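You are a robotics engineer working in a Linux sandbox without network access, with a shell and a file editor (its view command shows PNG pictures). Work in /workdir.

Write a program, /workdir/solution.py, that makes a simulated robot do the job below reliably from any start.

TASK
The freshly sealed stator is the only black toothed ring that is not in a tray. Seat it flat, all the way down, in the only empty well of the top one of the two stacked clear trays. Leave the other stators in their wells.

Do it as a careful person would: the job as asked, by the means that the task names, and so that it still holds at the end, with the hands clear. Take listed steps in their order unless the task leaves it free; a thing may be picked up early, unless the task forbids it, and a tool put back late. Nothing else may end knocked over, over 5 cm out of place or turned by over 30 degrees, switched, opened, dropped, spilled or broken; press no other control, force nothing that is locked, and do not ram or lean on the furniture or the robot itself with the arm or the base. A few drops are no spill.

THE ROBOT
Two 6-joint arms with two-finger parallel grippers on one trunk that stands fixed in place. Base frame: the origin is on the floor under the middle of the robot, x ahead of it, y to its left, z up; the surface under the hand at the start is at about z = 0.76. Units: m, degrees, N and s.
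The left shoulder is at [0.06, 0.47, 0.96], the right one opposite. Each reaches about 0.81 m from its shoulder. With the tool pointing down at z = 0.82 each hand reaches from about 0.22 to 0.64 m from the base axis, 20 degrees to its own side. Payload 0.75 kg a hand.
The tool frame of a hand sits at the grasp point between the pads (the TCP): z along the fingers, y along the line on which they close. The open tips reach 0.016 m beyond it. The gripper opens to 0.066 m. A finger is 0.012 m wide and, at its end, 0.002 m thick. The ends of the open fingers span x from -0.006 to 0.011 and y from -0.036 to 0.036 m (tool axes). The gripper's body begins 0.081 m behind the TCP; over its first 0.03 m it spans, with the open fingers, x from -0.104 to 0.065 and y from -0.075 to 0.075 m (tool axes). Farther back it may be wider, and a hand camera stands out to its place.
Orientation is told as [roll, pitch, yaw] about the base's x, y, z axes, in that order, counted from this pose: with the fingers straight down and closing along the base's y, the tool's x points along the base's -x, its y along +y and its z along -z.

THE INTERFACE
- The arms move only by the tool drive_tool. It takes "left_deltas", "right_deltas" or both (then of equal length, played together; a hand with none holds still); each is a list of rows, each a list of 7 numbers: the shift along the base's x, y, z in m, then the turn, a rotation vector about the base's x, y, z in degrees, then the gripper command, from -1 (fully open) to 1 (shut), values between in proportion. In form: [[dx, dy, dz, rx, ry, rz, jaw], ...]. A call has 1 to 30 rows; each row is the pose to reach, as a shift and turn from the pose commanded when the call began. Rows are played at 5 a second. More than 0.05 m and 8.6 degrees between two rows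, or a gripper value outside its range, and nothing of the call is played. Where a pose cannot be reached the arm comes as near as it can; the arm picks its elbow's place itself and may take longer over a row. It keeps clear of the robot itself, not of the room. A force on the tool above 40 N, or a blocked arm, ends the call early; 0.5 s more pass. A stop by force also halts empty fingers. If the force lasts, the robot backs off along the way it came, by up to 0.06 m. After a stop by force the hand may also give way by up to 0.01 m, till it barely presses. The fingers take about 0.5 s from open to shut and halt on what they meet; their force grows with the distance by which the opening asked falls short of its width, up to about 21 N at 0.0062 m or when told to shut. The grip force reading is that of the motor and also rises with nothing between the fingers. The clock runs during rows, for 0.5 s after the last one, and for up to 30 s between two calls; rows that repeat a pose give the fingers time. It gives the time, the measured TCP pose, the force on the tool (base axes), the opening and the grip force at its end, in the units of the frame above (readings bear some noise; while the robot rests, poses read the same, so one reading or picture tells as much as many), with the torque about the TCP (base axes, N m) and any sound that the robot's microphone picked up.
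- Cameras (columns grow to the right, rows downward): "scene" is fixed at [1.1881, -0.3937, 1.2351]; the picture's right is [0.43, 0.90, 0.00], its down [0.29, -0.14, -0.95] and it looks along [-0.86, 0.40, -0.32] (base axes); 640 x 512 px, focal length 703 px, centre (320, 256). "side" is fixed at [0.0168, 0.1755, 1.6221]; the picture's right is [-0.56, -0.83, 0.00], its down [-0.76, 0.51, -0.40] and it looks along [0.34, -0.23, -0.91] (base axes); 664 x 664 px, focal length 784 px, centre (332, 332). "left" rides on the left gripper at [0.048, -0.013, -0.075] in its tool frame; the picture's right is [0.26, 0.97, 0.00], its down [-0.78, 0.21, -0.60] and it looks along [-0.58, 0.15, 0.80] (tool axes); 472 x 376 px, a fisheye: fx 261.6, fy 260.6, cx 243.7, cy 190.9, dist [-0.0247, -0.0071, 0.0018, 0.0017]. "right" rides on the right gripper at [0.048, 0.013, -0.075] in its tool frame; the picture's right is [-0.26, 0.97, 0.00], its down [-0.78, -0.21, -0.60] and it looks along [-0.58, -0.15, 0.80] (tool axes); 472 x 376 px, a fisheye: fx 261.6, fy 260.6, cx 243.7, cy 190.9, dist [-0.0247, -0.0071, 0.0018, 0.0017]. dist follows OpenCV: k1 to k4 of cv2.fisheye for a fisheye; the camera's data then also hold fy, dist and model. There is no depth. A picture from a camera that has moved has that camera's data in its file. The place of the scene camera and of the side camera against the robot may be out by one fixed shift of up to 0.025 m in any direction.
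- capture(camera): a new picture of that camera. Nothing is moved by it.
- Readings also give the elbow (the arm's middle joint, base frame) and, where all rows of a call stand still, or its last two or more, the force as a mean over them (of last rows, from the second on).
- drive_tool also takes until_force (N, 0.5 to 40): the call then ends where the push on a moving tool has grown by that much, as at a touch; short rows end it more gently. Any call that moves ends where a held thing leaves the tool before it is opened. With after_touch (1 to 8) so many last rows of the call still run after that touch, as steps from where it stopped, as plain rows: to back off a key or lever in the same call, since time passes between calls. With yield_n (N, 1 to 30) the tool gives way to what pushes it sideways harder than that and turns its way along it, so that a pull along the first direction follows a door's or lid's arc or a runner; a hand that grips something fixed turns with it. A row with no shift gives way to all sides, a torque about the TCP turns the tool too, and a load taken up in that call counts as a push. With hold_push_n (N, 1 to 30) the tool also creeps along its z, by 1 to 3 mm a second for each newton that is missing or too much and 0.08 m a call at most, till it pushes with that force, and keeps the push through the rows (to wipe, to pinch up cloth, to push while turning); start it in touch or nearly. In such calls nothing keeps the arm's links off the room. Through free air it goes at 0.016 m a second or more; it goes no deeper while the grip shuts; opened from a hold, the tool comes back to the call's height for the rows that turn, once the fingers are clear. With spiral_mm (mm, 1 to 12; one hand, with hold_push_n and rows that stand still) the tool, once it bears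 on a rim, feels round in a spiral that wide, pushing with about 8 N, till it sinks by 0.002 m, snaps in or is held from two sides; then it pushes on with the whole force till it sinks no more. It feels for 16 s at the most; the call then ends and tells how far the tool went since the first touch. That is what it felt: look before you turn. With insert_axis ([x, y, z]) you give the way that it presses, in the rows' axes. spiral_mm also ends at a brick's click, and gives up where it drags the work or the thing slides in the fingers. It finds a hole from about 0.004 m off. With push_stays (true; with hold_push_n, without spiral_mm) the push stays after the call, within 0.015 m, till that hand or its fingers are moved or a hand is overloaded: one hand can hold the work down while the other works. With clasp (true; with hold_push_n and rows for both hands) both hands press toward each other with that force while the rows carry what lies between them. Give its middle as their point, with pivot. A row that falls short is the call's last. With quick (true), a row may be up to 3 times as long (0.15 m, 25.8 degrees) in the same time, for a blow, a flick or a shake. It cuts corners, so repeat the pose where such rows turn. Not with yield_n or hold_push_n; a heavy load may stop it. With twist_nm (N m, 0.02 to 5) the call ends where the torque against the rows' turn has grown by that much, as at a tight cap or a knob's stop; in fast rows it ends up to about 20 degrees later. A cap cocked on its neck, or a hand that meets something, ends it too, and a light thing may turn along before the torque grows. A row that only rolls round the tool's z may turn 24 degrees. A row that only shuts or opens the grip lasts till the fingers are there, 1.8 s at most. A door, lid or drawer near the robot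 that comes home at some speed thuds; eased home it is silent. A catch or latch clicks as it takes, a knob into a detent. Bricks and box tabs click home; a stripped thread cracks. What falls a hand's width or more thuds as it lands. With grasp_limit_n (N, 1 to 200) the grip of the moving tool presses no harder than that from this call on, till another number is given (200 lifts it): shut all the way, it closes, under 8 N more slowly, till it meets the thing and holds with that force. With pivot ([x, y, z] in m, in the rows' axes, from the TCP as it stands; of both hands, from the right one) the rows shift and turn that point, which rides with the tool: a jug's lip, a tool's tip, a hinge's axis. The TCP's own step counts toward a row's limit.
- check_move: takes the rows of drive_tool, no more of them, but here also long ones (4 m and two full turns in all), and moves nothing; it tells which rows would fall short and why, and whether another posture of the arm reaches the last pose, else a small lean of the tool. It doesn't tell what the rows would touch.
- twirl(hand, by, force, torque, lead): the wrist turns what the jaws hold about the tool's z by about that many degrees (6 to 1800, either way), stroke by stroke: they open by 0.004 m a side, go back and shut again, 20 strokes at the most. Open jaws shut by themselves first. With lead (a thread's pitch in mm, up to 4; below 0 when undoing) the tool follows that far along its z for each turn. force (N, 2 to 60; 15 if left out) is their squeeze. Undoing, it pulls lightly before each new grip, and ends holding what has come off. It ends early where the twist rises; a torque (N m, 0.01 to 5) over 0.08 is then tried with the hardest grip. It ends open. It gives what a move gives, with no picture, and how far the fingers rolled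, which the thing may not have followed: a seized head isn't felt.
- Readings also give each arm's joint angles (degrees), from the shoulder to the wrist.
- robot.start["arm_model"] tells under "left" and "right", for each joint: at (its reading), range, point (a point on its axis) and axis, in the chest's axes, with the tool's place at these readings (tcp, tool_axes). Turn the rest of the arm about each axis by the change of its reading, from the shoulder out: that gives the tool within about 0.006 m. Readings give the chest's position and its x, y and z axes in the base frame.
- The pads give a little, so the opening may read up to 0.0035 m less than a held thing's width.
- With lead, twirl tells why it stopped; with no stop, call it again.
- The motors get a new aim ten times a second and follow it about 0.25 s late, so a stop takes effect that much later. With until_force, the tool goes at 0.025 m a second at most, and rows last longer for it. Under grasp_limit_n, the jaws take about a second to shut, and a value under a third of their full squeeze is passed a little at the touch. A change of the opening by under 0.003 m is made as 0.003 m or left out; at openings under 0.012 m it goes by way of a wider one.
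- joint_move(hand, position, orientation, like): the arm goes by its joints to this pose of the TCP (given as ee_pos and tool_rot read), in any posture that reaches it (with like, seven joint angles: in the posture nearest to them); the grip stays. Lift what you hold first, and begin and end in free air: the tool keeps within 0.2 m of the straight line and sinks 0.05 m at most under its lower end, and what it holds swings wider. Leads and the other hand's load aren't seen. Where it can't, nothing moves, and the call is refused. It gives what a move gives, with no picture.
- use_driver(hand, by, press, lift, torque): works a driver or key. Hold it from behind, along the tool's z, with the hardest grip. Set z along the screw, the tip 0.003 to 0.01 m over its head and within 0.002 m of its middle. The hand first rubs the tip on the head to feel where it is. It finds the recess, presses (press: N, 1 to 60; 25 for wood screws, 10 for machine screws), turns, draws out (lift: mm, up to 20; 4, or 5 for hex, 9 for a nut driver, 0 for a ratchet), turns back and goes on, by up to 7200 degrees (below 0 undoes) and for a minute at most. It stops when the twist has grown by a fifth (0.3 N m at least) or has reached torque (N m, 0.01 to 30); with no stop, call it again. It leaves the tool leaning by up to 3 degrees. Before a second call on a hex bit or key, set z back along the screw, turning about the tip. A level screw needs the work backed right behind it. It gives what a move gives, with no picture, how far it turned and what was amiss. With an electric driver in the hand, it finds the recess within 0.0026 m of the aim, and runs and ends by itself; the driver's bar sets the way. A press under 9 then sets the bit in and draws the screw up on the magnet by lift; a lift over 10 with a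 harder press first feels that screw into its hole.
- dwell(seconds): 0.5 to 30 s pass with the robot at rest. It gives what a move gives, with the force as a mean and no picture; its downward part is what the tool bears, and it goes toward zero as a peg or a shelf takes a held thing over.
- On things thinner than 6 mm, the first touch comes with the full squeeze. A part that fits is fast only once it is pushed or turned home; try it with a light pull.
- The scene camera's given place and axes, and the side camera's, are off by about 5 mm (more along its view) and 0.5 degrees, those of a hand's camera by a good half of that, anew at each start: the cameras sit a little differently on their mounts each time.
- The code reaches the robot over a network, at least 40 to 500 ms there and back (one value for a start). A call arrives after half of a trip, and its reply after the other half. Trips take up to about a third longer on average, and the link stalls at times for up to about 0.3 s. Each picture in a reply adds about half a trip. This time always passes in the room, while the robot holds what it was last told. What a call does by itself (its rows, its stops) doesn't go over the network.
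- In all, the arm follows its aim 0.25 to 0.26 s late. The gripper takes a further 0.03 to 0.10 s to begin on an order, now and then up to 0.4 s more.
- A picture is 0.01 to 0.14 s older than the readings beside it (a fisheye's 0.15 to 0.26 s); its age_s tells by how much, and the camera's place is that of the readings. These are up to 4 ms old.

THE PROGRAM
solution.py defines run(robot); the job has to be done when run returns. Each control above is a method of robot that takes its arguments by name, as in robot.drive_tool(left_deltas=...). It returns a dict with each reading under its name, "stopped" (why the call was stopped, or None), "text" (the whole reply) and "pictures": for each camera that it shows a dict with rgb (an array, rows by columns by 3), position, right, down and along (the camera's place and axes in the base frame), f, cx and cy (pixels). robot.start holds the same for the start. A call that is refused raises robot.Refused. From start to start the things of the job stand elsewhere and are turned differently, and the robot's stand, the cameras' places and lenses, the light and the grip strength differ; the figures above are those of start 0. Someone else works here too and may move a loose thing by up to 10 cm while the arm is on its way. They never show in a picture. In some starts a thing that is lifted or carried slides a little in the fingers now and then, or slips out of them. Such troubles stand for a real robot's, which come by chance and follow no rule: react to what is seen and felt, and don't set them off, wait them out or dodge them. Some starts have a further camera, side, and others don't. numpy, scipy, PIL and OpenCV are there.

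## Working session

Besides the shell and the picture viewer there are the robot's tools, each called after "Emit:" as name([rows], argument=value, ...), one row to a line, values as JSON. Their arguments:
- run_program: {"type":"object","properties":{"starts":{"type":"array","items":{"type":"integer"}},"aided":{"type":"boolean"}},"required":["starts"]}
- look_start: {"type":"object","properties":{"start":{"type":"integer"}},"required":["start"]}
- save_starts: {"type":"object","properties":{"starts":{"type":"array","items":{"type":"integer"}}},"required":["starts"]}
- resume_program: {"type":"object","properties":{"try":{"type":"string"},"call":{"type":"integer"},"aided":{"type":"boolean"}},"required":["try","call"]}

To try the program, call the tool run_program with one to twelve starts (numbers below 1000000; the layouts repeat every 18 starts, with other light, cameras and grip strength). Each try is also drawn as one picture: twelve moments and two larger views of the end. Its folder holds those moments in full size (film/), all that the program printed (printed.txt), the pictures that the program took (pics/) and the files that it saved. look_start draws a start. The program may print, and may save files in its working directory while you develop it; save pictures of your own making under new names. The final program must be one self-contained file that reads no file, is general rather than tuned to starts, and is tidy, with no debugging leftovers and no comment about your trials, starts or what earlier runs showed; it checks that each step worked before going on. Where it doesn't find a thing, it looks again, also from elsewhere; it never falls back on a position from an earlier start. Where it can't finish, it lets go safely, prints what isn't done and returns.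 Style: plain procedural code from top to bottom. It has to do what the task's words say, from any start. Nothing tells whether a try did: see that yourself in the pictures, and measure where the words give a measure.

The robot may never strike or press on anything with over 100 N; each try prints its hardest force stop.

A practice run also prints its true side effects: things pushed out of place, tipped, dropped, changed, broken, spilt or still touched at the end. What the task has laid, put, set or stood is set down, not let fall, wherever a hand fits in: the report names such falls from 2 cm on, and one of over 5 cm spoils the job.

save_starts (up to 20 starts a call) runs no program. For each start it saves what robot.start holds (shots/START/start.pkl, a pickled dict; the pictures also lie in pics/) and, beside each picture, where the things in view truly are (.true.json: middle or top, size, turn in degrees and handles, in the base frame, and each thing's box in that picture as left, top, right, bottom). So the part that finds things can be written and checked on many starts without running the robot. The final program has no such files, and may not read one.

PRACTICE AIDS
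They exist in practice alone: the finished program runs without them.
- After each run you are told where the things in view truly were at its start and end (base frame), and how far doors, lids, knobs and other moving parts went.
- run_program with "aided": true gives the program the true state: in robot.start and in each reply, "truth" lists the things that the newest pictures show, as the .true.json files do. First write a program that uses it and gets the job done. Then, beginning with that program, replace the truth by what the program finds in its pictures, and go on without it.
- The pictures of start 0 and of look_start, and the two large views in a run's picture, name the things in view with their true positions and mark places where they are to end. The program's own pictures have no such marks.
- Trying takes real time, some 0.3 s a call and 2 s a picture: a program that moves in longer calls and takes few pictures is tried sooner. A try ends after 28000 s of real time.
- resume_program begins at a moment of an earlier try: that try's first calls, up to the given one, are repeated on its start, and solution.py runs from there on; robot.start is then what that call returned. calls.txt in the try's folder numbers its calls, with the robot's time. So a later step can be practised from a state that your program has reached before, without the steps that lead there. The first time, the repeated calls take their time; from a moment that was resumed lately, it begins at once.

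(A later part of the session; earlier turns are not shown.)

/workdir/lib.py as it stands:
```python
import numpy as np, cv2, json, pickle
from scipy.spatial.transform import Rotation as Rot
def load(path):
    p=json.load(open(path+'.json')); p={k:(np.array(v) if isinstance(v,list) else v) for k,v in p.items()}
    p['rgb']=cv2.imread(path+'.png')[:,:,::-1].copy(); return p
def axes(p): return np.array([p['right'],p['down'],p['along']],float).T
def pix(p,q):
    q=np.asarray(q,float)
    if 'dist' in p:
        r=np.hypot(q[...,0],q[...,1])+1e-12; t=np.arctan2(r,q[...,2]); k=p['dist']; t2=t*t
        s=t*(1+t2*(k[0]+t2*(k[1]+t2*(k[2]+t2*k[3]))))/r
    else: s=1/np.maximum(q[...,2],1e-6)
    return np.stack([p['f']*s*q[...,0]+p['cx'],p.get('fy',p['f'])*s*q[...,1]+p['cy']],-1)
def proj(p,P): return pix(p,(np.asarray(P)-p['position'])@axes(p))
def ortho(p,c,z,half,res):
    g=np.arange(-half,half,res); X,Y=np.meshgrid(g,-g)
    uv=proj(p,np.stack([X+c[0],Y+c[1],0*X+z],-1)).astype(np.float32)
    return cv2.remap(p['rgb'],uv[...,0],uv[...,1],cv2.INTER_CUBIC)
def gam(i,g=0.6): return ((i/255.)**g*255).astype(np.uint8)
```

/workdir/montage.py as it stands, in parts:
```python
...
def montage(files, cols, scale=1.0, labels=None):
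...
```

```bash
cd /workdir; cut -c1-260 runs/003_start2/printed.txt | head -6; cat >> lib.py <<'E'
BASE=np.diag([-1.,1,-1])
def tool(rpy): return Rot.from_euler('xyz',rpy,degrees=True).as_matrix()@BASE
def fk(m,q):
    R=np.eye(3); t=np.array([0,0,0.96]); ax=[];pt=[]
    for k in range(7):
        a=np.array(m['axis'][k]); 
        if not a.any(): continue
        a=a/np.linalg.norm(a); p=np.array(m['point'][k])
        ax.append(R@a); pt.append(R@p+t)
        S=Rot.from_rotvec(a*np.radians(q[k]-m['at'][k])).as_matrix()
        t=t+R@(p-S@p); R=R@S
    P=R@m['tcp']+t
    J=np.array([np.r_[np.cross(a,P-p),a] for a,p in zip(ax,pt)]).T
    return P,R@np.array(m['tool_axes']).T,J
E
cat > t2.py <<'E'
from lib import *
np.set_printoptions(linewidth=200,suppress=True,precision=2)
for run in ['003_start2','003_start5']:
    m,log=pickle.load(open(f'runs/{run}/log.pkl','rb'))
    prev={}
    for i,(h,p,rpy,r) in enumerate(log):
        q=np.array(r[h+'_joint angles']); P,R,J=fk(m[h],q)
        e=np.r_[p-r[h+'_ee_pos'],Rot.from_matrix(tool(rpy)@tool(r[h+'_tool_rot']).T).as_rotvec()]
        lag=np.degrees(np.linalg.solve(J,e)); dq=np.delete(q-prev.get(h,q),2); prev[h]=q
        if (run=='003_start2' and (i<12 or 50<i<117 or i>133)) or (run!='003_start2' and (i<10 or i>135)): print(i,h[0],(e[:3]*1000).round(1),'dq',dq,'lag',lag,'fk',((P-r[h+'_ee_pos'])*1000).round(1),r[h+'_force'])
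E
python3 t2.py
```

```text
right [0.3, 0.08, 0.79] {'stopped': None, 'text': 'right hand would fall short: row 1 (row 1: the arm would meet the other arm; short by 0.057 m and 0.0 degrees; no clear posture reaches the last pose from here; it does with the tool turned by [15.0, 0.0, 0.0]
right [0.3, 0.12, 0.79] {'stopped': None, 'text': 'right hand would fall short: row 1 (row 1: the arm would meet the other arm; short by 0.102 m and 0.0 degrees; no clear posture reaches the last pose from here; it does with the tool turned by [30.0, 0.0, 0.0]
right [0.45, 0.0, 0.82] {'stopped': None, 'text': 'right hand would fall short: row 1 (row 1: joint 2 at its end (1 is at the shoulder); short by 0.005 m and 0.0 degrees; no clear posture reaches the last pose from here; it does with the tool turned by [11.0, 
right [0.5, -0.05, 0.82] {'stopped': None, 'text': 'every row is in reach', 'every row is in reach': '', 'pictures': {}}
right [0.3, 0.06, 0.92] {'stopped': None, 'text': 'right hand would fall short: row 1 (row 1: the arm would meet the other arm; short by 0.018 m and 0.0 degrees; no clear posture reaches the last pose from here; it does with the tool turned by [15.0, 0.0, 0.0]
right [0.3, 0.06, 1.0] {'stopped': None, 'text': 'right hand would fall short: row 1 (row 1: the arm would meet the other arm; short by 0.049 m and 0.0 degrees; no clear posture reaches the last pose from here; it does with the tool turned by [30.0, 0.0, 0.0] 
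0 l [ 0.8 -0.5 -0.9] dq [0. 0. 0. 0. 0. 0.] lag [ 0.15  0.    0.17 -0.23 -0.5   0.19] fk [ 0.1  0.1 -0.2] [10.3, -8.4, 3.8]
1 r [ 4.1  2.7 -2.6] dq [0. 0. 0. 0. 0. 0.] lag [ 0.29  0.59 -0.41 -1.08 -0.84  0.45] fk [-0.3 -0.3 -0.5] [-10.5, -11.5, 0.1]
2 r [5.2 4.7 9.9] dq [-2.5  0.  -3.6 11.6  0.5 30.5] lag [ 0.04 -0.32 -1.52 -0.25  0.22  0.48] fk [ 0.1 -0.3 -0.2] [-5.6, -4.1, -4.4]
3 r [ 3.2  0.9 11.3] dq [ -1.1  -0.1  -1.9  -8.9   7.  -20.4] lag [ 0.14 -1.12 -0.54 -0.79  0.06  0.24] fk [ 0.3 -0.2  0.5] [1.3, 2.0, -5.7]
4 r [2.  1.5 7.9] dq [ 5.6  0.   7.7 -1.3 -9.9  2.2] lag [ 0.23 -1.06  0.05 -0.73 -0.39  0.43] fk [0.4 0.  0.5] [10.6, 11.5, -0.7]
5 r [ 2.   1.6 13.9] dq [-6.4 -2.  -7.  10.   7.9 -8.5] lag [ 0.25 -1.5  -0.49 -0.65 -0.01  0.06] fk [ 0.3 -0.4 -0.1] [-0.9, -0.8, -7.9]
6 r [ 1.6  1.3 -3. ] dq [  1.1   0.    6.7  -3.1 -10.9  14.1] lag [ 0.33  0.57 -0.34 -0.86 -0.26  0.79] fk [ 0.1 -0.1 -0.1] [3.6, 3.8, 5.3]
7 r [ 2.3  2.9 -0.4] dq [  5.3   1.6 -11.7  -4.2  12.2   6.3] lag [ 0.22  0.84 -1.26 -0.51  0.54  0.43] fk [0.1 0.4 0.4] [-13.0, -16.4, -5.7]
8 r [ 2.6  1.9 10.5] dq [ -5.6  -4.   15.2   5.7 -14.9 -19.6] lag [ 0.22 -1.21 -0.25 -0.68 -0.27  0.43] fk [ 0.1  0.1 -0. ] [13.9, 14.6, -0.6]
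9 r [ 1.7  3.4 -1.1] dq [  6.9   3.4 -12.5  -4.1  16.6  31.2] lag [ 0.28  0.97 -1.33 -0.44  0.63  0.3 ] fk [0.  0.1 0.3] [-10.8, -16.0, -4.9]
10 r [2.4 2.4 8.6] dq [ -4.9  -7.6  17.8   0.2 -18.6  -4.9] lag [-0.04 -0.87 -0.42  0.06 -0.13 -0.19] fk [ 0.2 -0.1 -0.3] [11.7, 13.7, -0.1]
11 r [ 2.8  3.2 -1.6] dq [ -0.3   2.   -0.9   0.3  -0.2 -25. ] lag [ 0.43  0.75 -0.84 -0.99 -0.09  0.68] fk [ 0.2 -0.1  0.6] [-11.0, -10.5, -2.4]
51 r [ 2.9 -0.9 13.4] dq [-15.9  -8.7  10.9  -5.8  -1.6  27.9] lag [-0.25 -1.46 -0.26 -0.21  0.31  0.02] fk [-0.2  0.4 -0.1] [10.1, 12.6, -2.5]
52 r [ 4.8  1.3 12.8] dq [-0.3 -0.1  0.   0.   0.3  0. ] lag [-0.26 -1.   -0.91 -0.15  0.29 -0.3 ] fk [-0.1  0.2  0.1] [-1.5, -1.5, -6.7]
53 r [ 4.6  1.5 10.5] dq [-0.3  0.  -0.4  0.   0.1 -0.2] lag [-0.23 -0.66 -1.01 -0.13  0.33 -0.38] fk [-0.4 -0.1 -0.2] [-6.0, -6.5, -7.2]
54 r [4.3 1.8 6.9] dq [-0.3  0.  -0.7  0.   0.3 -0.2] lag [-0.18 -0.15 -1.12 -0.11  0.36 -0.45] fk [-0.3  0.2 -0.3] [-8.1, -8.5, -5.9]
55 r [4.2 1.2 3.7] dq [-0.2  0.  -0.7  0.   0.2 -0.3] lag [-0.23  0.22 -1.1  -0.09  0.39 -0.5 ] fk [-0.3  0.4  0.1] [-12.4, -11.2, -4.9]
56 r [4.2 1.5 1.1] dq [-0.3  0.  -0.5  0.   0.1 -0.3] lag [-0.18  0.65 -1.3  -0.15  0.51 -0.34] fk [-0.1  0.4  0. ] [-13.4, -12.6, -4.3]
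57 r [ 4.   1.4 -0.5] dq [-0.3  0.3 -0.7  0.   0.4 -0.3] lag [-0.17  0.79 -1.22 -0.15  0.43 -0.33] fk [-0.3 -0.2 -0.6] [-14.5, -13.6, -3.6]
58 r [ 3.7  1.8 -0.9] dq [-0.3  0.4 -0.8  0.   0.4 -0.3] lag [-0.1   0.84 -1.21 -0.15  0.38 -0.27] fk [-0.3 -0.  -0.3] [-14.5, -14.8, -4.1]
59 r [ 4.3  1.2 -1. ] dq [-0.1  0.4 -0.8  0.   0.3 -0.1] lag [-0.2   0.84 -1.21 -0.14  0.37 -0.37] fk [-0.3  0.5  0.3] [-14.3, -14.1, -4.3]
60 r [ 3.6  0.9 -1.2] dq [-0.3  0.6 -1.   0.   0.4 -0.3] lag [-0.17  0.72 -0.97 -0.14  0.25 -0.34] fk [-0.2  0.5  0.1] [-15.4, -15.7, -3.8]
61 r [ 0.7  0.7 -1.1] dq [0. 0. 0. 0. 0. 0.] lag [ 0.06  0.26 -0.21 -0.14 -0.04 -0.11] fk [-0.1  0.3  0.2] [6.0, 5.9, 5.4]
62 r [0.7 0.3 2.4] dq [ 0.3  0.   0.7  0.  -0.3  0.1] lag [ 0.03 -0.27 -0.02 -0.15 -0.13  0.06] fk [-0.4  0.1  0.1] [8.7, 8.4, 4.0]
63 r [1.  1.1 6.6] dq [ 0.2  0.   0.8  0.  -0.3  0.2] lag [ 0.07 -0.62 -0.26 -0.15  0.03  0.11] fk [-0.2  0.2  0.3] [11.5, 11.0, 4.0]
64 r [1.4 1.4 9.8] dq [ 0.3  0.   0.7  0.  -0.2  0.3] lag [ 0.03 -1.05 -0.18 -0.1  -0.11  0.07] fk [-0.5  0.4 -0.1] [13.9, 13.9, 2.0]
65 r [ 1.1  2.4 13.5] dq [ 0.1  0.   0.8  0.  -0.4  0.2] lag [ 0.14 -1.46 -0.24 -0.1  -0.06  0.18] fk [-0.1  0.2 -0.4] [15.2, 16.0, 0.5]
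66 r [ 1.5  2.3 13.9] dq [ 0.3 -0.5  0.7 -0.1 -0.3  0.3] lag [ 0.11 -1.44 -0.36 -0.12  0.04  0.05] fk [0.4 0.2 0.7] [17.0, 16.5, 0.5]
67 r [ 0.9  3.1 13.7] dq [ 0.1 -0.4  0.8  0.  -0.3  0.1] lag [ 0.23 -1.41 -0.39 -0.12  0.04  0.17] fk [ 0.4 -0.3 -0.1] [16.1, 15.7, 0.9]
68 r [ 0.8  2.7 12.7] dq [ 0.3 -0.4  0.5  0.  -0.1  0.3] lag [ 0.2  -1.42 -0.18 -0.13 -0.16  0.15] fk [ 0.3 -0.3 -0.3] [15.6, 15.4, -0.3]
69 r [ 1.   2.7 13.4] dq [ 0.3 -0.4  0.8  0.  -0.4  0.3] lag [ 0.19 -1.44 -0.3  -0.14 -0.02  0.14] fk [ 0.1 -0.2 -0.2] [17.2, 15.7, 0.0]
70 r [ 1.3  2.6 13.1] dq [ 0.3 -0.4  0.6  0.  -0.2  0.3] lag [ 0.16 -1.4  -0.32 -0.14 -0.04  0.21] fk [ 0.3 -0.1 -0.2] [16.6, 16.2, 1.0]
71 r [ 2.9  3.8 12.9] dq [ 0.3 -0.1  0.   0.   0.   0.2] lag [ 0.08 -0.96 -1.02 -0.08  0.28  0.12] fk [ 0.1 -0.1  0.4] [-0.3, -0.2, -5.3]
72 r [ 2.7  3.9 10. ] dq [ 0.2  0.  -0.5  0.   0.   0.3] lag [ 0.13 -0.45 -1.26 -0.14  0.51  0.07] fk [ 0.3 -0.1 -0. ] [-6.1, -7.9, -6.3]
73 r [1.9 3.7 6. ] dq [ 0.2  0.  -0.8  0.   0.3  0.2] lag [ 0.17  0.05 -1.27 -0.11  0.59  0.1 ] fk [ 0.2 -0.1 -0. ] [-9.8, -11.5, -4.7]
74 r [1.6 3.2 1.2] dq [ 0.3  0.  -1.   0.   0.5  0.3] lag [ 0.15  0.49 -1.04 -0.09  0.35  0.07] fk [0.  0.3 0.2] [-12.1, -15.1, -5.2]
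75 r [ 1.8  3.3 -0.3] dq [ 0.2  0.2 -0.5  0.   0.2  0.2] lag [ 0.16  0.76 -1.19 -0.15  0.44  0.09] fk [ 0.  -0.3 -0.4] [-12.7, -15.3, -4.3]
76 r [ 2.   3.9 -0.8] dq [ 0.2  0.3 -0.7  0.   0.3  0.2] lag [ 0.15  0.95 -1.42 -0.07  0.54  0.07] fk [ 0.3 -0.   0.2] [-9.3, -11.1, -1.1]
77 r [ 1.7  3.1 -0.2] dq [ 0.3  0.5 -0.7  0.   0.1  0.2] lag [ 0.11  0.87 -1.4  -0.06  0.75  0.12] fk [-0.1 -0.1  0.1] [-12.8, -15.8, -4.2]
78 r [ 1.3  4.2 -0.7] dq [ 0.1  0.4 -0.7  0.   0.3  0.1] lag [ 0.23  1.01 -1.55 -0.06  0.76  0.24] fk [ 0.1  0.  -0.2] [-13.6, -15.9, -3.5]
79 r [ 1.3  4.2 -0.3] dq [ 0.2  0.5 -0.8  0.   0.3  0.2] lag [ 0.26  0.96 -1.54 -0.13  0.74  0.29] fk [ 0.4 -0.  -0. ] [-13.2, -16.9, -4.2]
80 r [ 1.9  4.6 -0.3] dq [ 0.3  0.3 -0.6  0.   0.2  0.3] lag [ 0.23  1.11 -1.8  -0.13  0.85  0.26] fk [0.3 0.5 0.5] [-12.8, -16.3, -4.3]
81 r [ 1.5  1.1 -0.4] dq [ 0.   0.1 -0.2  0.   0.1  0. ] lag [ 0.    0.51 -0.77 -0.13  0.42  0.03] fk [0.2 0.4 0.6] [-3.5, -3.7, 0.0]
82 r [2.4 0.5 2.9] dq [-0.1  0.   0.7  0.  -0.1  0. ] lag [-0.13  0.02 -0.6  -0.1   0.23 -0.21] fk [-0.1  0.   0.3] [7.6, 8.6, 4.4]
83 r [2.1 0.4 6. ] dq [-0.3  0.   0.6  0.  -0.2 -0.2] lag [-0.13 -0.45 -0.42 -0.06  0.17 -0.22] fk [ 0.2 -0.3  0.3] [10.1, 13.2, 4.0]
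84 r [1.9 0.3 9.2] dq [-0.2  0.   0.7  0.  -0.4 -0.2] lag [-0.12 -0.87 -0.36 -0.08  0.24 -0.19] fk [ 0.  0. -0.] [11.9, 14.8, 2.1]
85 r [ 2.2  1.2 13.5] dq [-0.3 -0.1  1.   0.  -0.4 -0.3] lag [-0.06 -1.34 -0.44 -0.12  0.23 -0.22] fk [ 0.1 -0.2  0.1] [14.4, 17.4, 0.0]
86 r [ 3.1  1.1 14.2] dq [-0.1 -0.5  0.9  0.  -0.4 -0.1] lag [-0.17 -1.33 -0.6  -0.05  0.31 -0.35] fk [-0.1  0.2  0.5] [14.3, 18.0, 1.9]
87 r [ 2.8  1.  13.5] dq [-0.3 -0.4  0.6  0.  -0.2 -0.3] lag [-0.13 -1.3  -0.53 -0.11  0.28 -0.29] fk [ 0.2 -0.   0.2] [15.2, 17.2, 0.6]
88 r [ 3.1  1.3 12.9] dq [-0.2 -0.5  0.8  0.  -0.3 -0.2] lag [-0.13 -1.19 -0.61 -0.1   0.24 -0.29] fk [ 0.1  0.3 -0.3] [14.8, 17.5, -0.1]
89 r [ 2.6  1.  12.3] dq [-0.3 -0.4  0.5  0.  -0.1 -0.3] lag [-0.12 -1.26 -0.38 -0.09  0.08 -0.18] fk [ 0.2 -0.  -0. ] [13.8, 16.3, -0.4]
90 r [ 1.8  1.1 12.5] dq [-0.3 -0.3  0.6  0.  -0.2 -0.4] lag [-0.01 -1.41 -0.17 -0.15 -0.03 -0.05] fk [-0.1 -0.1 -0.3] [13.9, 15.6, 0.1]
91 r [ 2.   1.  13.8] dq [ 0.  -0.3  0.   0.   0.   0. ] lag [-0.07 -1.32 -0.58 -0.07  0.49 -0.14] fk [ 0.2 -0.   0.4] [9.9, 12.3, -2.5]
92 r [ 2.6  2.  15.2] dq [ 0.  -0.1  0.   0.   0.4  0. ] lag [-0.01 -1.31 -0.88 -0.15  0.57 -0.05] fk [-0.   0.  -0.3] [5.1, 5.5, -5.5]
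93 r [ 3.6  3.1 16.7] dq [ 0.  -0.2  0.   0.   0.5  0. ] lag [-0.   -1.29 -1.23 -0.17  0.62 -0.04] fk [-0.1 -0.1 -0.1] [-2.0, -1.8, -8.3]
94 r [ 3.4  3.  17. ] dq [ 0.  -0.1 -0.5  0.1  0.5  0. ] lag [-0.02 -1.37 -1.16 -0.1   0.55 -0.08] fk [-0.1  0.6  0.5] [-0.9, -0.9, -9.1]
95 r [ 3.2  2.4 15.7] dq [ 0.  -0.2 -0.5  0.   0.7  0. ] lag [-0.05 -1.28 -1.03 -0.09  0.48 -0.11] fk [-0.2  0.1  0.4] [-2.3, -2.1, -9.1]
96 r [ 3.4  2.8 16.8] dq [ 0.  -0.1 -0.2  0.   0.4  0. ] lag [-0.04 -1.34 -1.16 -0.1   0.52 -0.09] fk [-0.3  0.2  0.4] [-1.3, -1.8, -9.0]
97 r [ 3.1  2.6 16.6] dq [ 0.  -0.1 -0.4  0.   0.4  0. ] lag [ 0.   -1.32 -1.15 -0.17  0.56 -0.04] fk [-0.2  0.4  0.1] [-2.1, -2.0, -8.2]
98 r [ 4.   3.2 16.6] dq [ 0.  -0.3 -0.1  0.   0.5  0. ] lag [-0.06 -1.14 -1.44 -0.1   0.61 -0.12] fk [-0.1  0.1  0.1] [-1.0, -2.2, -9.4]
99 r [ 3.3  2.5 16.3] dq [ 0.   0.  -0.6  0.   0.5  0. ] lag [-0.05 -1.2  -1.28 -0.09  0.64 -0.12] fk [-0.1  0.2 -0.2] [-1.5, -1.3, -9.2]
100 r [ 2.9  1.9 15.8] dq [ 0.  -0.1 -0.6  0.   0.7  0. ] lag [-0.07 -1.29 -1.03 -0.09  0.48 -0.13] fk [-0.3 -0.2  0.2] [-3.2, -2.8, -9.4]
101 r [ 2.4  2.  12.1] dq [ 0.   0.  -0.1  0.   0.   0. ] lag [-0.02 -1.08 -0.64 -0.08  0.03 -0.09] fk [-0.5  0.3  0. ] [3.0, 3.2, -3.1]
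102 r [1.5 0.8 8.9] dq [ 0.   0.   0.   0.  -0.5  0. ] lag [-0.01 -0.9  -0.3  -0.13 -0.   -0.08] fk [-0.2  0.4 -0.2] [12.6, 13.0, 1.7]
103 r [1.3 0.7 8.2] dq [ 0.  -0.1  0.5  0.  -0.7  0. ] lag [ 0.02 -0.76 -0.37 -0.19  0.15 -0.04] fk [-0.3  0.4  0.3] [12.3, 13.3, 3.6]
104 r [1.1 0.6 7.4] dq [ 0.   0.   0.4  0.  -0.6  0. ] lag [ 0.03 -0.68 -0.35 -0.19  0.19 -0.03] fk [-0.3  0.5  0.5] [10.1, 12.1, 3.8]
105 r [1.2 1.  6.3] dq [-0.1  0.   0.4  0.  -0.5  0. ] lag [ 0.02 -0.52 -0.4  -0.11  0.14 -0.05] fk [0.3 0.2 0.3] [10.4, 11.6, 4.2]
106 r [1.1 0.7 4.7] dq [ 0.   0.   0.3  0.  -0.4  0. ] lag [ 0.03 -0.36 -0.35 -0.17  0.14 -0.03] fk [ 0.2 -0.1  0.2] [7.7, 9.2, 4.4]
107 r [1.2 0.9 4. ] dq [ 0.   0.   0.5  0.  -0.5  0. ] lag [ 0.01 -0.24 -0.4  -0.1   0.15 -0.07] fk [-0.1 -0.3 -0.1] [8.4, 10.5, 3.4]
108 r [1.3 1.2 2.8] dq [ 0.1  0.   0.4  0.  -0.5  0. ] lag [ 0.05 -0.08 -0.43 -0.17  0.09 -0.01] fk [-0.7  0.4 -0.3] [4.8, 6.2, 2.5]
109 r [1.7 1.  1.9] dq [ 0.   0.   0.4  0.  -0.6  0. ] lag [-0.01  0.09 -0.51 -0.16  0.15 -0.06] fk [-0.2  0.4 -0.2] [7.2, 8.6, 3.7]
110 r [1.8 1.4 1.2] dq [ 0.   0.   0.4  0.  -0.4  0. ] lag [-0.01  0.23 -0.62 -0.08  0.18 -0.09] fk [-0.4  0.4  0. ] [7.6, 8.3, 5.1]
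111 r [2.1 1.7 1.7] dq [ 0.   0.   0.1  0.  -0.1  0. ] lag [ 0.02  0.25 -0.74 -0.16  0.22 -0.04] fk [-0.2  0.6  0. ] [2.9, 2.7, 2.6]
112 r [2.2 1.7 1.9] dq [0.  0.  0.1 0.  0.  0. ] lag [ 0.01  0.25 -0.78 -0.16  0.26 -0.05] fk [-0.4  0.2 -0.3] [3.5, 2.3, 2.4]
113 r [2.3 1.8 2.1] dq [ 0.   0.   0.   0.  -0.1  0. ] lag [ 0.01  0.26 -0.85 -0.16  0.31 -0.05] fk [-0.1  0.6 -0.1] [1.4, 1.7, 1.5]
114 r [2.3 1.8 2.2] dq [0.  0.  0.1 0.  0.  0. ] lag [ 0.01  0.26 -0.86 -0.16  0.32 -0.05] fk [-0.4  0.2 -0.5] [2.2, 1.2, 2.2]
115 r [-3.5 -2.   0. ] dq [-12.5 -35.6  33.2   0.1   2.2 -12.6] lag [ 0.24 -0.87  0.89 -0.26 -0.21  0.2 ] fk [-0.2  0.2  0.2] [11.0, 8.2, 2.1]
116 l [ 1.9 -5.8 -3.3] dq [ 19.1  33.8 -25.3  -1.   -7.    2.7] lag [ 0.61  1.46 -1.66 -0.87  0.51  0.64] fk [ 0.2 -0.3 -0.2] [-8.7, 13.8, -1.5]
134 l [ 1.9 -3.8 11.1] dq [ -5.6  -2.6  -0.2   7.1   8.8 -17.9] lag [ 0.29 -0.84 -1.05 -0.49  0.29  0.25] fk [-0.7 -0.1 -0.3] [-1.0, 1.4, -8.6]
135 l [ 3.  -3.6  1.2] dq [ -4.6   0.   -0.2  -4.1  -4.  -12.6] lag [ 0.49  0.23 -0.6  -1.19 -0.49  0.84] fk [0.2 0.  0.3] [-2.3, 1.8, -1.3]
136 l [-1.  -5.6  1.1] dq [ 1.8  0.   0.   7.5 -4.3  7.2] lag [ 0.78  0.41 -0.87 -0.64 -0.07  1.07] fk [ 0.1 -0.4  0.1] [-0.7, 1.8, -2.0]
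137 l [ 3.4 -2.7  6.1] dq [-0.2 -0.1  9.2 -5.5 -7.5  4.2] lag [ 0.32 -0.51 -0.47 -1.15 -0.27  1.06] fk [-0.1 -0.2 -0. ] [8.5, -13.8, -0.6]
138 l [ 3.1 -3.8 11.4] dq [  0.   -0.2  -6.2   1.3   7.  -13.1] lag [ 0.33 -1.04 -0.71 -0.88 -0.24  0.36] fk [-0.2 -0.4 -0.2] [-0.9, 0.9, -7.3]
139 l [ 1.3 -0.8  7.8] dq [-0.3 -1.9  2.9  6.3  1.3 13.2] lag [ 0.12 -0.92 -0.27 -0.46  0.07  0.54] fk [ 0.1 -0.2  0.3] [8.9, -14.9, -1.0]
140 l [ 1.  -2.   7.9] dq [  0.   -2.1   5.4  -6.1  -8.7 -19. ] lag [ 0.49 -1.1   0.04 -1.02 -0.5   0.83] fk [-0.  -0.4  0.3] [9.4, -13.9, 0.1]
0 l [-0.2  0.1 -1.6] dq [0. 0. 0. 0. 0. 0.] lag [ 0.06 -0.5   0.81 -0.08 -1.11  0.18] fk [-0.   0.1  0.1] [11.1, -9.3, 4.3]
1 r [ 0.7 -1.  -9.4] dq [0. 0. 0. 0. 0. 0.] lag [ 0.32  0.83  0.64 -1.13 -1.01  0.69] fk [0.1 0.2 0.1] [2.1, 3.2, 5.5]
2 r [3.1 3.3 7. ] dq [-2.6  0.2 -3.1 11.7  0.5 30.6] lag [ 0.14 -0.31 -0.94 -0.32  0.06  0.36] fk [ 0.2 -0.1  0.7] [-2.6, -2.1, -3.6]
3 r [ 2.   0.9 10. ] dq [ -1.1   0.   -1.5  -8.9   7.  -20.4] lag [ 0.28 -1.13 -0.25 -0.87 -0.1   0.2 ] fk [-0.2 -0.1  0.1] [3.0, 3.8, -4.4]
4 r [0.4 4.2 7.1] dq [  5.2  -0.2   8.2  -1.1 -10.    1.3] lag [ 0.74 -0.88 -0.07 -1.01 -0.53  1.25] fk [ 0.  -0.3 -0.3] [13.6, 15.7, -1.4]
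5 r [ 1.   2.1 12.2] dq [-6.1 -1.9 -7.5 10.   8.1 -8. ] lag [ 0.45 -1.41 -0.31 -0.8  -0.21  0.46] fk [-0.1 -0.   0.1] [-2.5, -2.0, -9.5]
6 r [-3.3  1.4 -7.9] dq [  0.9  -0.1   6.2  -3.4 -10.9  14.3] lag [ 0.74  0.72  0.4  -0.77 -0.45  0.96] fk [-0.3  0.1  0. ] [3.6, 1.8, 6.2]
7 r [-1.   3.5 -5.2] dq [  5.2   1.8 -11.8  -3.8  12.7   6.1] lag [ 0.73  0.8  -0.27 -0.86 -0.23  0.79] fk [-0.5  0.  -0.3] [-11.9, -16.5, -5.2]
8 r [-0.   1.7  6.2] dq [ -5.4  -4.   15.2   5.5 -14.9 -19.3] lag [ 0.52 -1.16  0.55 -0.84 -0.99  0.42] fk [ 0.1  0.1 -0.4] [13.9, 15.5, 0.1]
9 r [ 0.9  2.9 -4.1] dq [  7.3   3.3 -12.   -4.6  16.1  31.3] lag [ 0.21  1.14 -0.99 -0.18  0.43  0.27] fk [-0.1 -0.1 -0.4] [-12.2, -16.5, -4.6]
136 l [-0.7 -2.8  4. ] dq [ 1.5  0.   0.   7.6 -4.9  7.2] lag [ 0.41 -0.15 -0.56 -0.32  0.19  0.34] fk [-0.4 -0.1  0. ] [4.8, -7.3, 2.9]
137 l [ 2.1 -2.9  9.8] dq [-0.5 -0.2  9.5 -5.9 -7.6  3.8] lag [ 0.16 -0.93 -0.59 -0.42  0.23  0.8 ] fk [0.  0.3 0.2] [9.0, -13.4, -1.1]
138 l [ 1.4 -4.5 16.3] dq [ -0.2  -0.4  -5.6   1.5   6.3 -13.4] lag [ 0.33 -1.27 -1.33 -0.35  0.88  0.42] fk [ 0.2  0.3 -0.3] [-0.6, -0.7, -8.7]
139 l [-0.6 -1.1  9.8] dq [-0.2 -1.6  2.   6.3  2.4 13.5] lag [ 0.14 -1.29 -0.08  0.01  0.12  0.16] fk [-0.   0.  -0.6] [9.5, -14.4, -1.9]
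140 l [ 1.4 -3.1 10.2] dq [  0.1  -2.6   6.2  -5.8  -9.2 -18.8] lag [ 0.43 -1.04 -0.53 -0.79  0.07  0.39] fk [-0.6 -0.2 -0.3] [10.0, -13.9, -1.0]
```

```bash
cd /workdir; cat > t3.py <<'E'
from lib import *; from montage import montage
s=pickle.load(open('shots/2/start.pkl','rb'))
for h in ('left','right'):
  for i in (0,2,5):
    s=pickle.load(open(f'shots/{i}/start.pkl','rb'))
    p=s['pictures'][h]; T=tool(s[h+'_tool_rot'])
    print(h,(T.T@(p['position']-s[h+'_ee_pos'])).round(4),(T.T@axes(p)).T.round(4).tolist(),p['f'],p['cx'],p['cy'],p['dist'])
ims=[]
s=pickle.load(open('shots/2/start.pkl','rb'))
for h,f,gap in (('left','runs/002_start2/pics/003_left',0.066),('left','runs/002_start2/pics/017_left',0.033),('left','runs/002_start2/pics/014_left',0.0),('right','runs/002_start2/pics/000_right',0.066)):
    p0=s['pictures'][h]; T=tool(s[h+'_tool_rot']); c=T.T@(p0['position']-s[h+'_ee_pos']); A=T.T@axes(p0)
    p=load(f); im=gam(p['rgb'],0.45)[:,:,::-1]; k=2
    im=cv2.resize(im,None,fx=k,fy=k,interpolation=cv2.INTER_CUBIC)
    for sg in (-1,1):
        for x in (-0.006,0.006,0.011):
          for z in (0.016,0.0):
            uv=pix(p,(np.array([x,sg*gap/2,z])-c)@A); cv2.circle(im,tuple(((uv+.5)*k).astype(int)),2,(0,0,255) if z else (0,255,0),-1)
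    ims.append(im)
cv2.imwrite('tmp/m.png',montage(ims,2))
E
python3 t3.py
```

```text
left [ 0.0482 -0.0132 -0.0754] [[0.2563, 0.9667, 0.0004], [-0.775, 0.2056, -0.5976], [-0.5776, 0.1528, 0.8019]] 261.6 243.7 190.9 [-0.0247 -0.0071  0.0018  0.0017]
left [ 0.0481 -0.0129 -0.075 ] [[0.2556, 0.9668, 0.0005], [-0.7752, 0.2052, -0.5974], [-0.5777, 0.1522, 0.802]] 261.6 243.7 190.9 [-0.0247 -0.0071  0.0018  0.0017]
left [ 0.0484 -0.013  -0.0749] [[0.2585, 0.9661, -0.0005], [-0.7757, 0.2072, -0.5959], [-0.5757, 0.1544, 0.803]] 261.6 243.7 190.9 [-0.0247 -0.0071  0.0018  0.0017]
right [ 0.0484  0.0132 -0.074 ] [[-0.2573, 0.9663, 0.0011], [-0.775, -0.2056, -0.5976], [-0.5772, -0.1547, 0.8018]] 261.6 243.7 190.9 [-0.0247 -0.0071  0.0018  0.0017]
right [ 0.0481  0.0127 -0.0743] [[-0.2557, 0.9668, 0.0002], [-0.7757, -0.2051, -0.5969], [-0.577, -0.1528, 0.8024]] 261.6 243.7 190.9 [-0.0247 -0.0071  0.0018  0.0017]
right [ 0.0481  0.0126 -0.0741] [[-0.2547, 0.967, 0.0003], [-0.7766, -0.2043, -0.5959], [-0.5763, -0.152, 0.803]] 261.6 243.7 190.9 [-0.0247 -0.0071  0.0018  0.0017]
```

View /workdir/tmp/m.png

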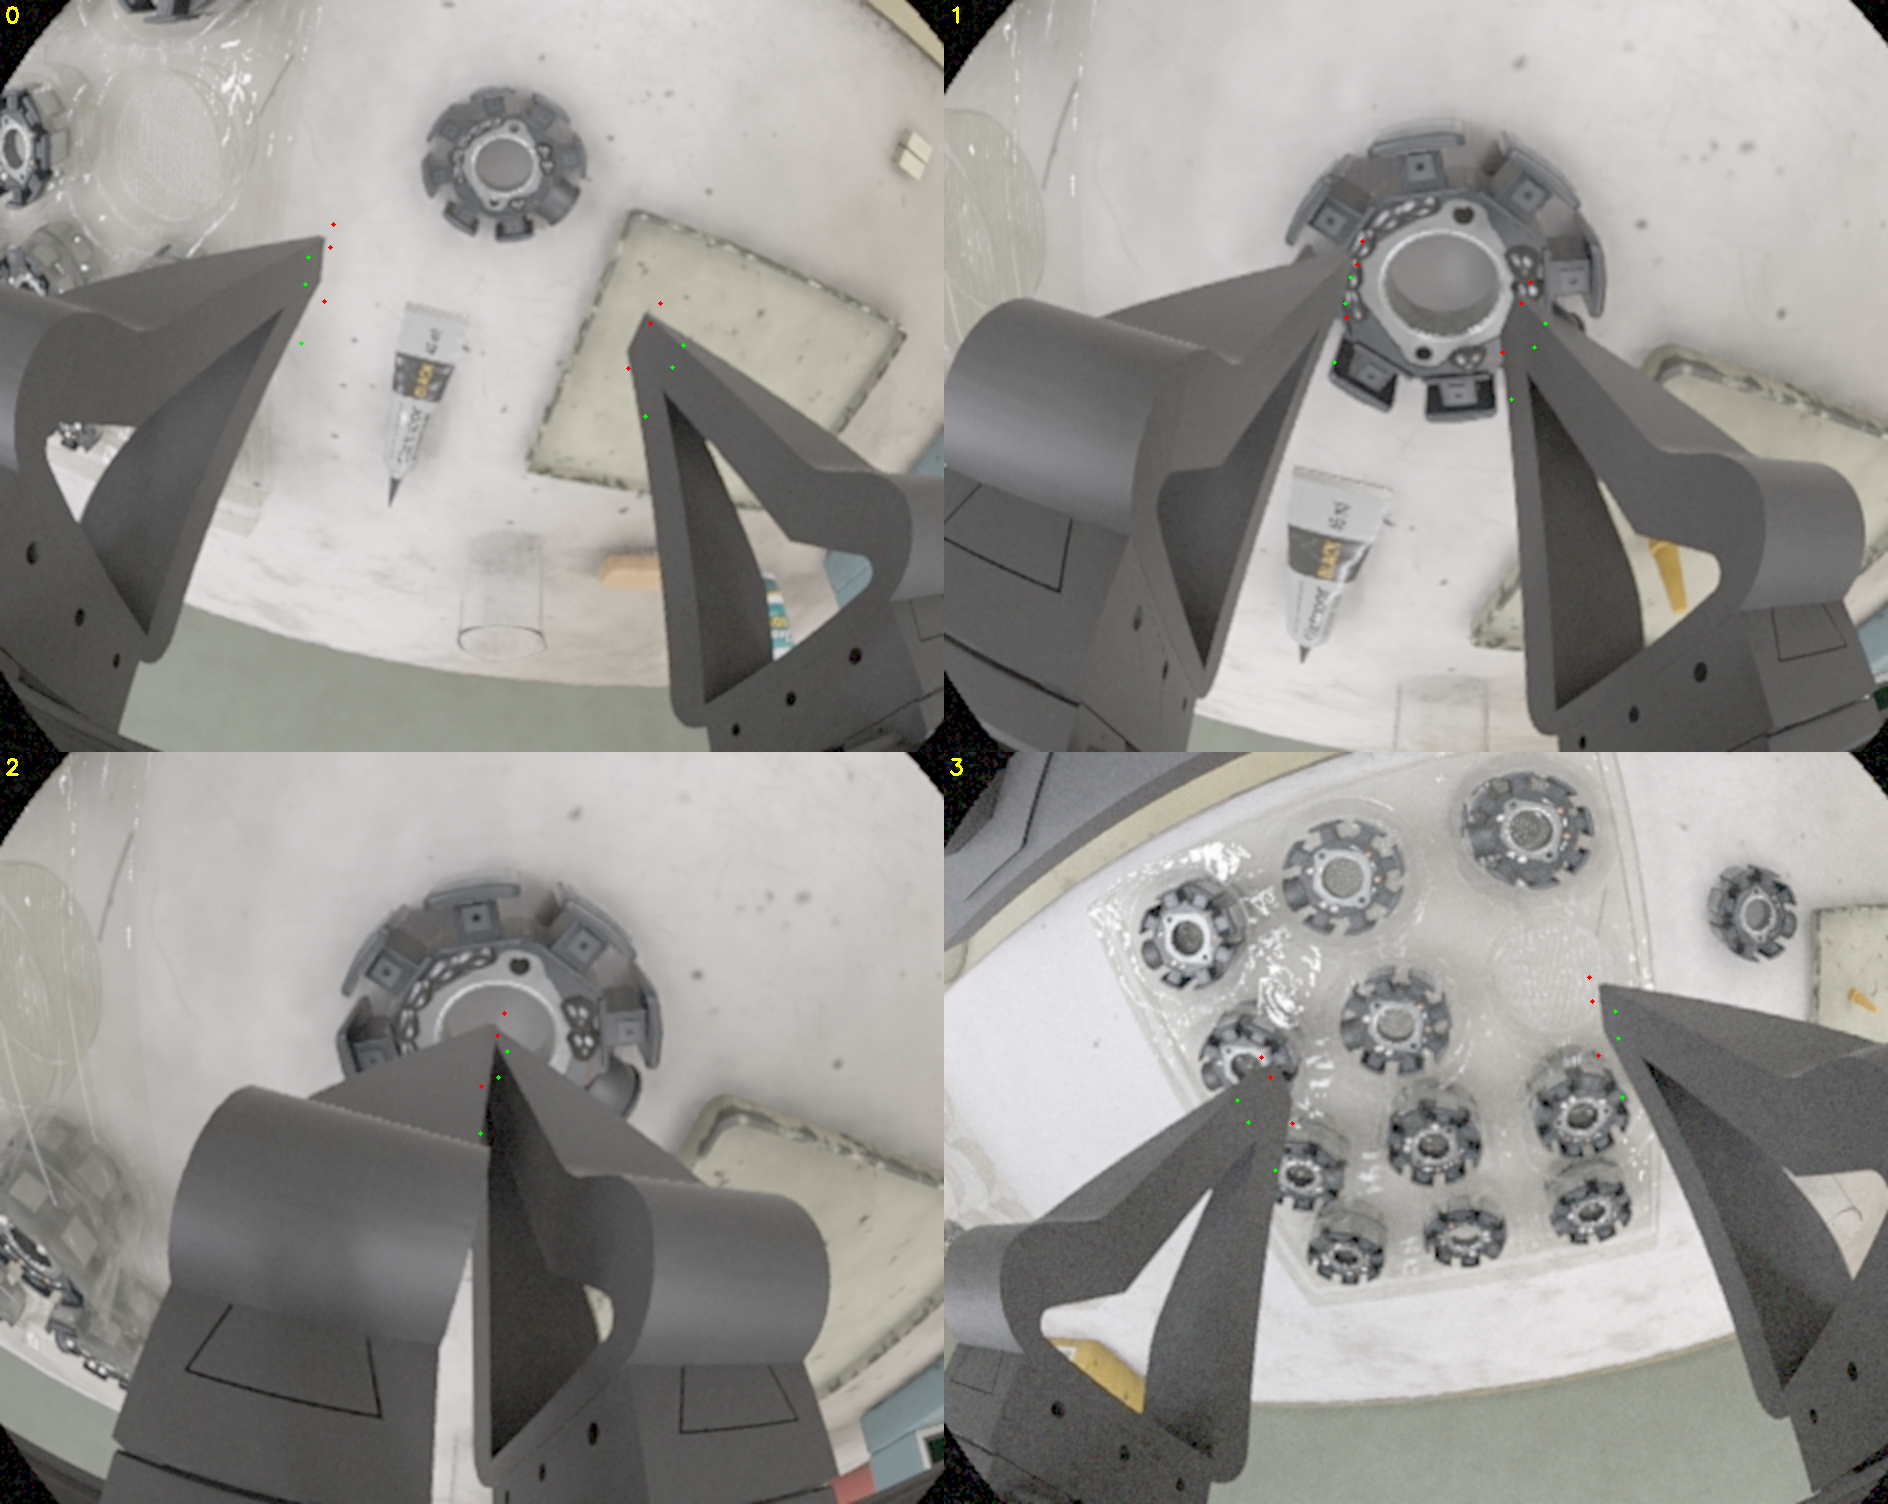

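```bash
cd /workdir; cat > t4.py <<'E'
from lib import *; from montage import montage
# back-project the median finger picture onto the inner face planes
CAM={'left':(np.array([0.0482,-0.013,-0.075]),np.array([[0.2563,0.9667,0],[-0.7753,0.2056,-0.5973],[-0.5773,0.1531,0.802]]).T),
 'right':(np.array([0.0482,0.013,-0.0745]),np.array([[-0.2563,0.9667,0],[-0.7753,-0.2056,-0.5973],[-0.5773,-0.1531,0.802]]).T)}
ims=[]
for h in CAM:
    st=[]
    for i in range(18):
        p=pickle.load(open(f'shots/{i}/start.pkl','rb'))['pictures'][h]; g=p['rgb'].mean(2); st.append(g/np.percentile(g,85))
    med=np.median(st,0); c,A=CAM[h]
    for sg in (-1,1):
        X,Z=np.meshgrid(np.arange(-0.03,0.03,0.000125),np.arange(-0.06,0.025,0.000125))
        uv=pix(p,(np.stack([X,0*X+sg*0.033,Z],-1)-c)@A).astype(np.float32)
        o=cv2.remap(med.astype(np.float32),uv[...,0],uv[...,1],cv2.INTER_CUBIC)
        o=cv2.cvtColor((np.clip(o,0,1)**0.45*255).astype(np.uint8),cv2.COLOR_GRAY2BGR)
        for x in range(0,480,80): cv2.line(o,(x,0),(x,680),(0,160,0) if x!=240 else (0,0,255))
        for z in range(0,680,80): cv2.line(o,(0,z),(480,z),(0,160,0) if z!=480 else (0,0,255))
        ims.append(o)
cv2.imwrite('tmp/m.png',montage(ims,4))
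E
python3 t4.py
```

```text
(no output)
```

View /workdir/tmp/m.png

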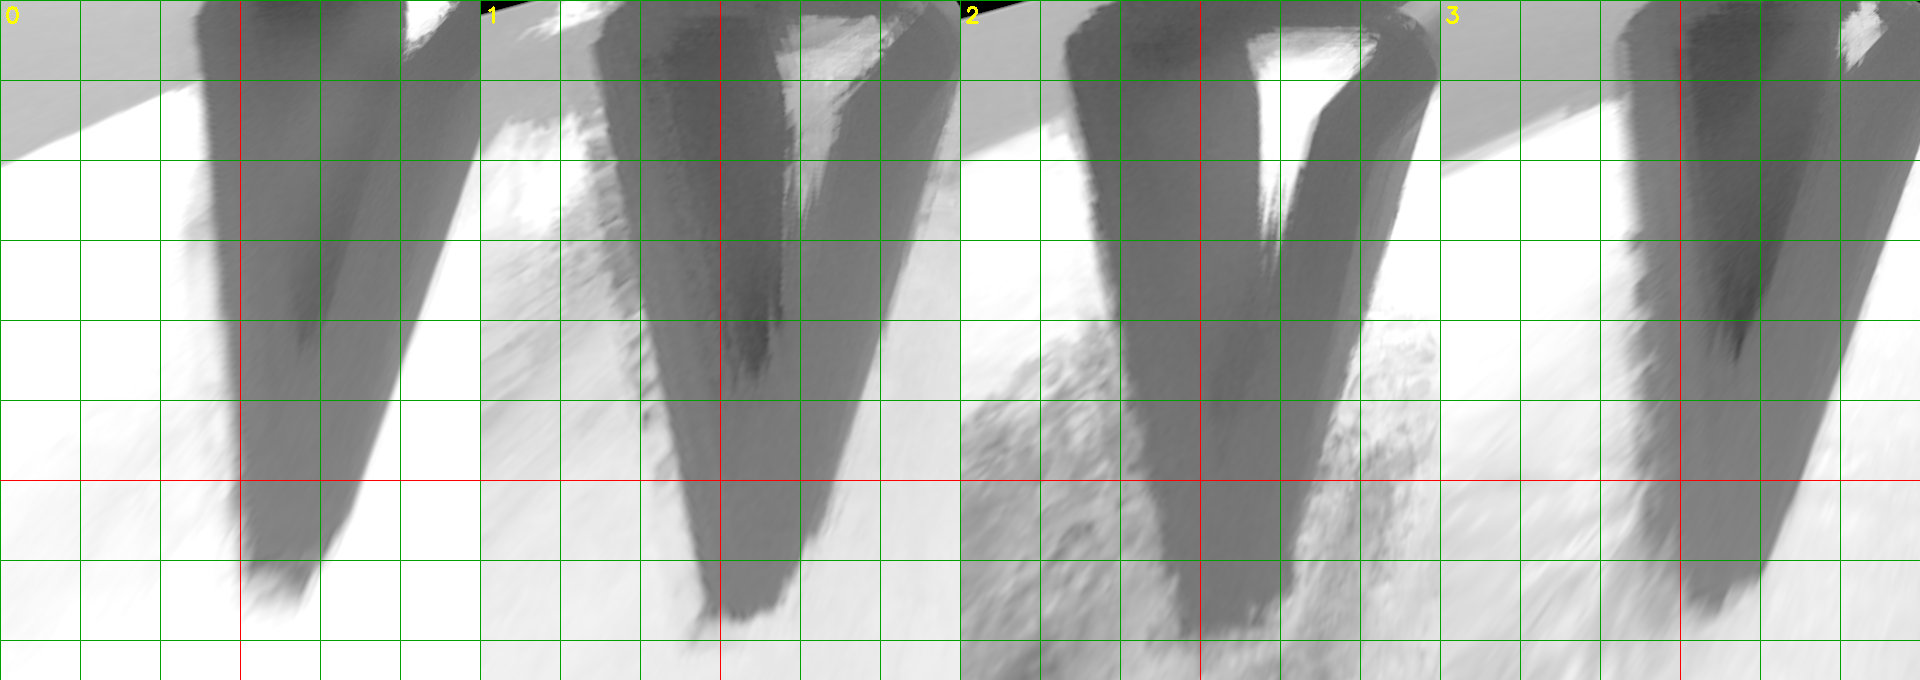

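```bash
cd /workdir; cat > motion_dev.py <<'E'
import numpy as np, pickle, cv2
from scipy.spatial.transform import Rotation as Rot
BASE=np.diag([-1.,1,-1])
def tool(rpy): return Rot.from_euler('xyz',rpy,degrees=True).as_matrix()@BASE
S={}; LOG=[]
def note(r):
    S.update({k:v for k,v in r.items() if k not in('pictures',)}); return r
def pose(h): return np.array(S[h+'_ee_pos']),tool(S[h+'_tool_rot'])
def drive(robot,h,d,w=(0,0,0),step=0.025,hold=1,**k):
    d=np.array(d,float); w=np.array(w,float)
    n=int(min(28,max(np.ceil(np.linalg.norm(d)/step),np.ceil(np.linalg.norm(w)/7),1)))
    jaw=float(np.clip(1-S[h+'_gap']/0.033,-1,1))
    rows=[list(d*(i+1)/n)+list(w*(i+1)/n)+[jaw] for i in range(n)]
    rows+=[rows[-1]]*hold
    r=note(robot.drive_tool(**{h+'_deltas':rows},**k))
    if r['stopped']: print('  stopped:',r['stopped'])
    return r
def go(robot,h,p,R,tol=0.003,tries=3,**k):
    for i in range(tries):
        P,Q=pose(h); d=np.array(p)-P; w=Rot.from_matrix(R@Q.T).as_rotvec(degrees=True)
        if np.linalg.norm(d)<tol and np.linalg.norm(w)<1.5: break
        drive(robot,h,d,w,**k)
def jaws(robot,h,gap,**k):
    S[h+'_gap']=gap; return drive(robot,h,(0,0,0),hold=3,**k)
def snap(robot,c,tag=''):
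    r=robot.capture(camera=c); p=r['pictures'][c]
    LOG.append(dict(tag=tag,cam=c,pic=p,truth=r.get('truth'),S={k:v for k,v in S.items() if k not in('truth','arm_model')})); return p
def show(h,t=''): print(t,h,S[h+'_ee_pos'],S[h+'_tool_rot'],'F',S[h+'_force'],'gap',S[h+'_finger_gap'],S[h+'_finger_force'])
def thing(T,n): return [t for t in T if n in t['name']][0]
def begin(robot):
    S.clear(); LOG.clear(); note(robot.start); S['left_gap']=S['right_gap']=0.066
E
cat motion_dev.py > solution.py; cat >> solution.py <<'E'
def run(robot):
    begin(robot)
    T=robot.start['truth']
    st=np.array(thing(T,'sealed')['centre']); we=np.array(thing(T,'empty')['top'])
    go(robot,'right',[0.28,-0.35,1.02],tool([0,0,0]),0.02)
    for d,rpy in (([0,0,0.15],[0,0,0]),([0,0.02,0.08],[0,0,0]),([0,0.025,0.045],[0,0,-20]),([0.0,-0.025,0.045],[0,0,-60]),([0.01,0.0,0.05],[0,-25,0]),([0.0,0.0,0.05],[0,20,30]),([0,0,0.05],[-20,0,-90])):
        go(robot,'left',st+d,tool(rpy)); show('left'); snap(robot,'left','stator')
    go(robot,'left',[0.27,0.22,0.88],tool([0,0,0]),0.01)
    go(robot,'left',[0.27,0.22,0.82],tool([0,0,-45]),0.01)
    for g in (0.066,0.05,0.04,0.027,0.0):
        jaws(robot,'left',g); show('left'); snap(robot,'left','finger')
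    jaws(robot,'left',0.066)
    go(robot,'left',[0.27,0.3,1.0],tool([0,0,0]),0.02)
    for d,rpy in (([-0.1,-0.1,0.28],[0,0,0]),([0,-0.1,0.28],[0,20,0]),([0,0,0.2],[0,20,0]),([0,0,0.13],[0,0,0]),([0,0.025,0.09],[0,0,0]),([0,-0.025,0.09],[0,0,0]),([0,0,0.09],[0,0,45]),([0,0,0.09],[0,0,-45]),([0,0,0.09],[0,25,0]),([0,0,0.07],[0,-20,0])):
        go(robot,'right',we+d,tool(rpy)); show('right'); snap(robot,'right','tray')
    go(robot,'right',[we[0]-0.03,we[1]+0.1,0.88],tool([0,0,30]),0.01)
    for g in (0.066,0.05,0.04,0.027,0.0):
        jaws(robot,'right',g); show('right'); snap(robot,'right','finger')
    pickle.dump(LOG,open('log.pkl','wb'))
E
```

```text
(no output)
```

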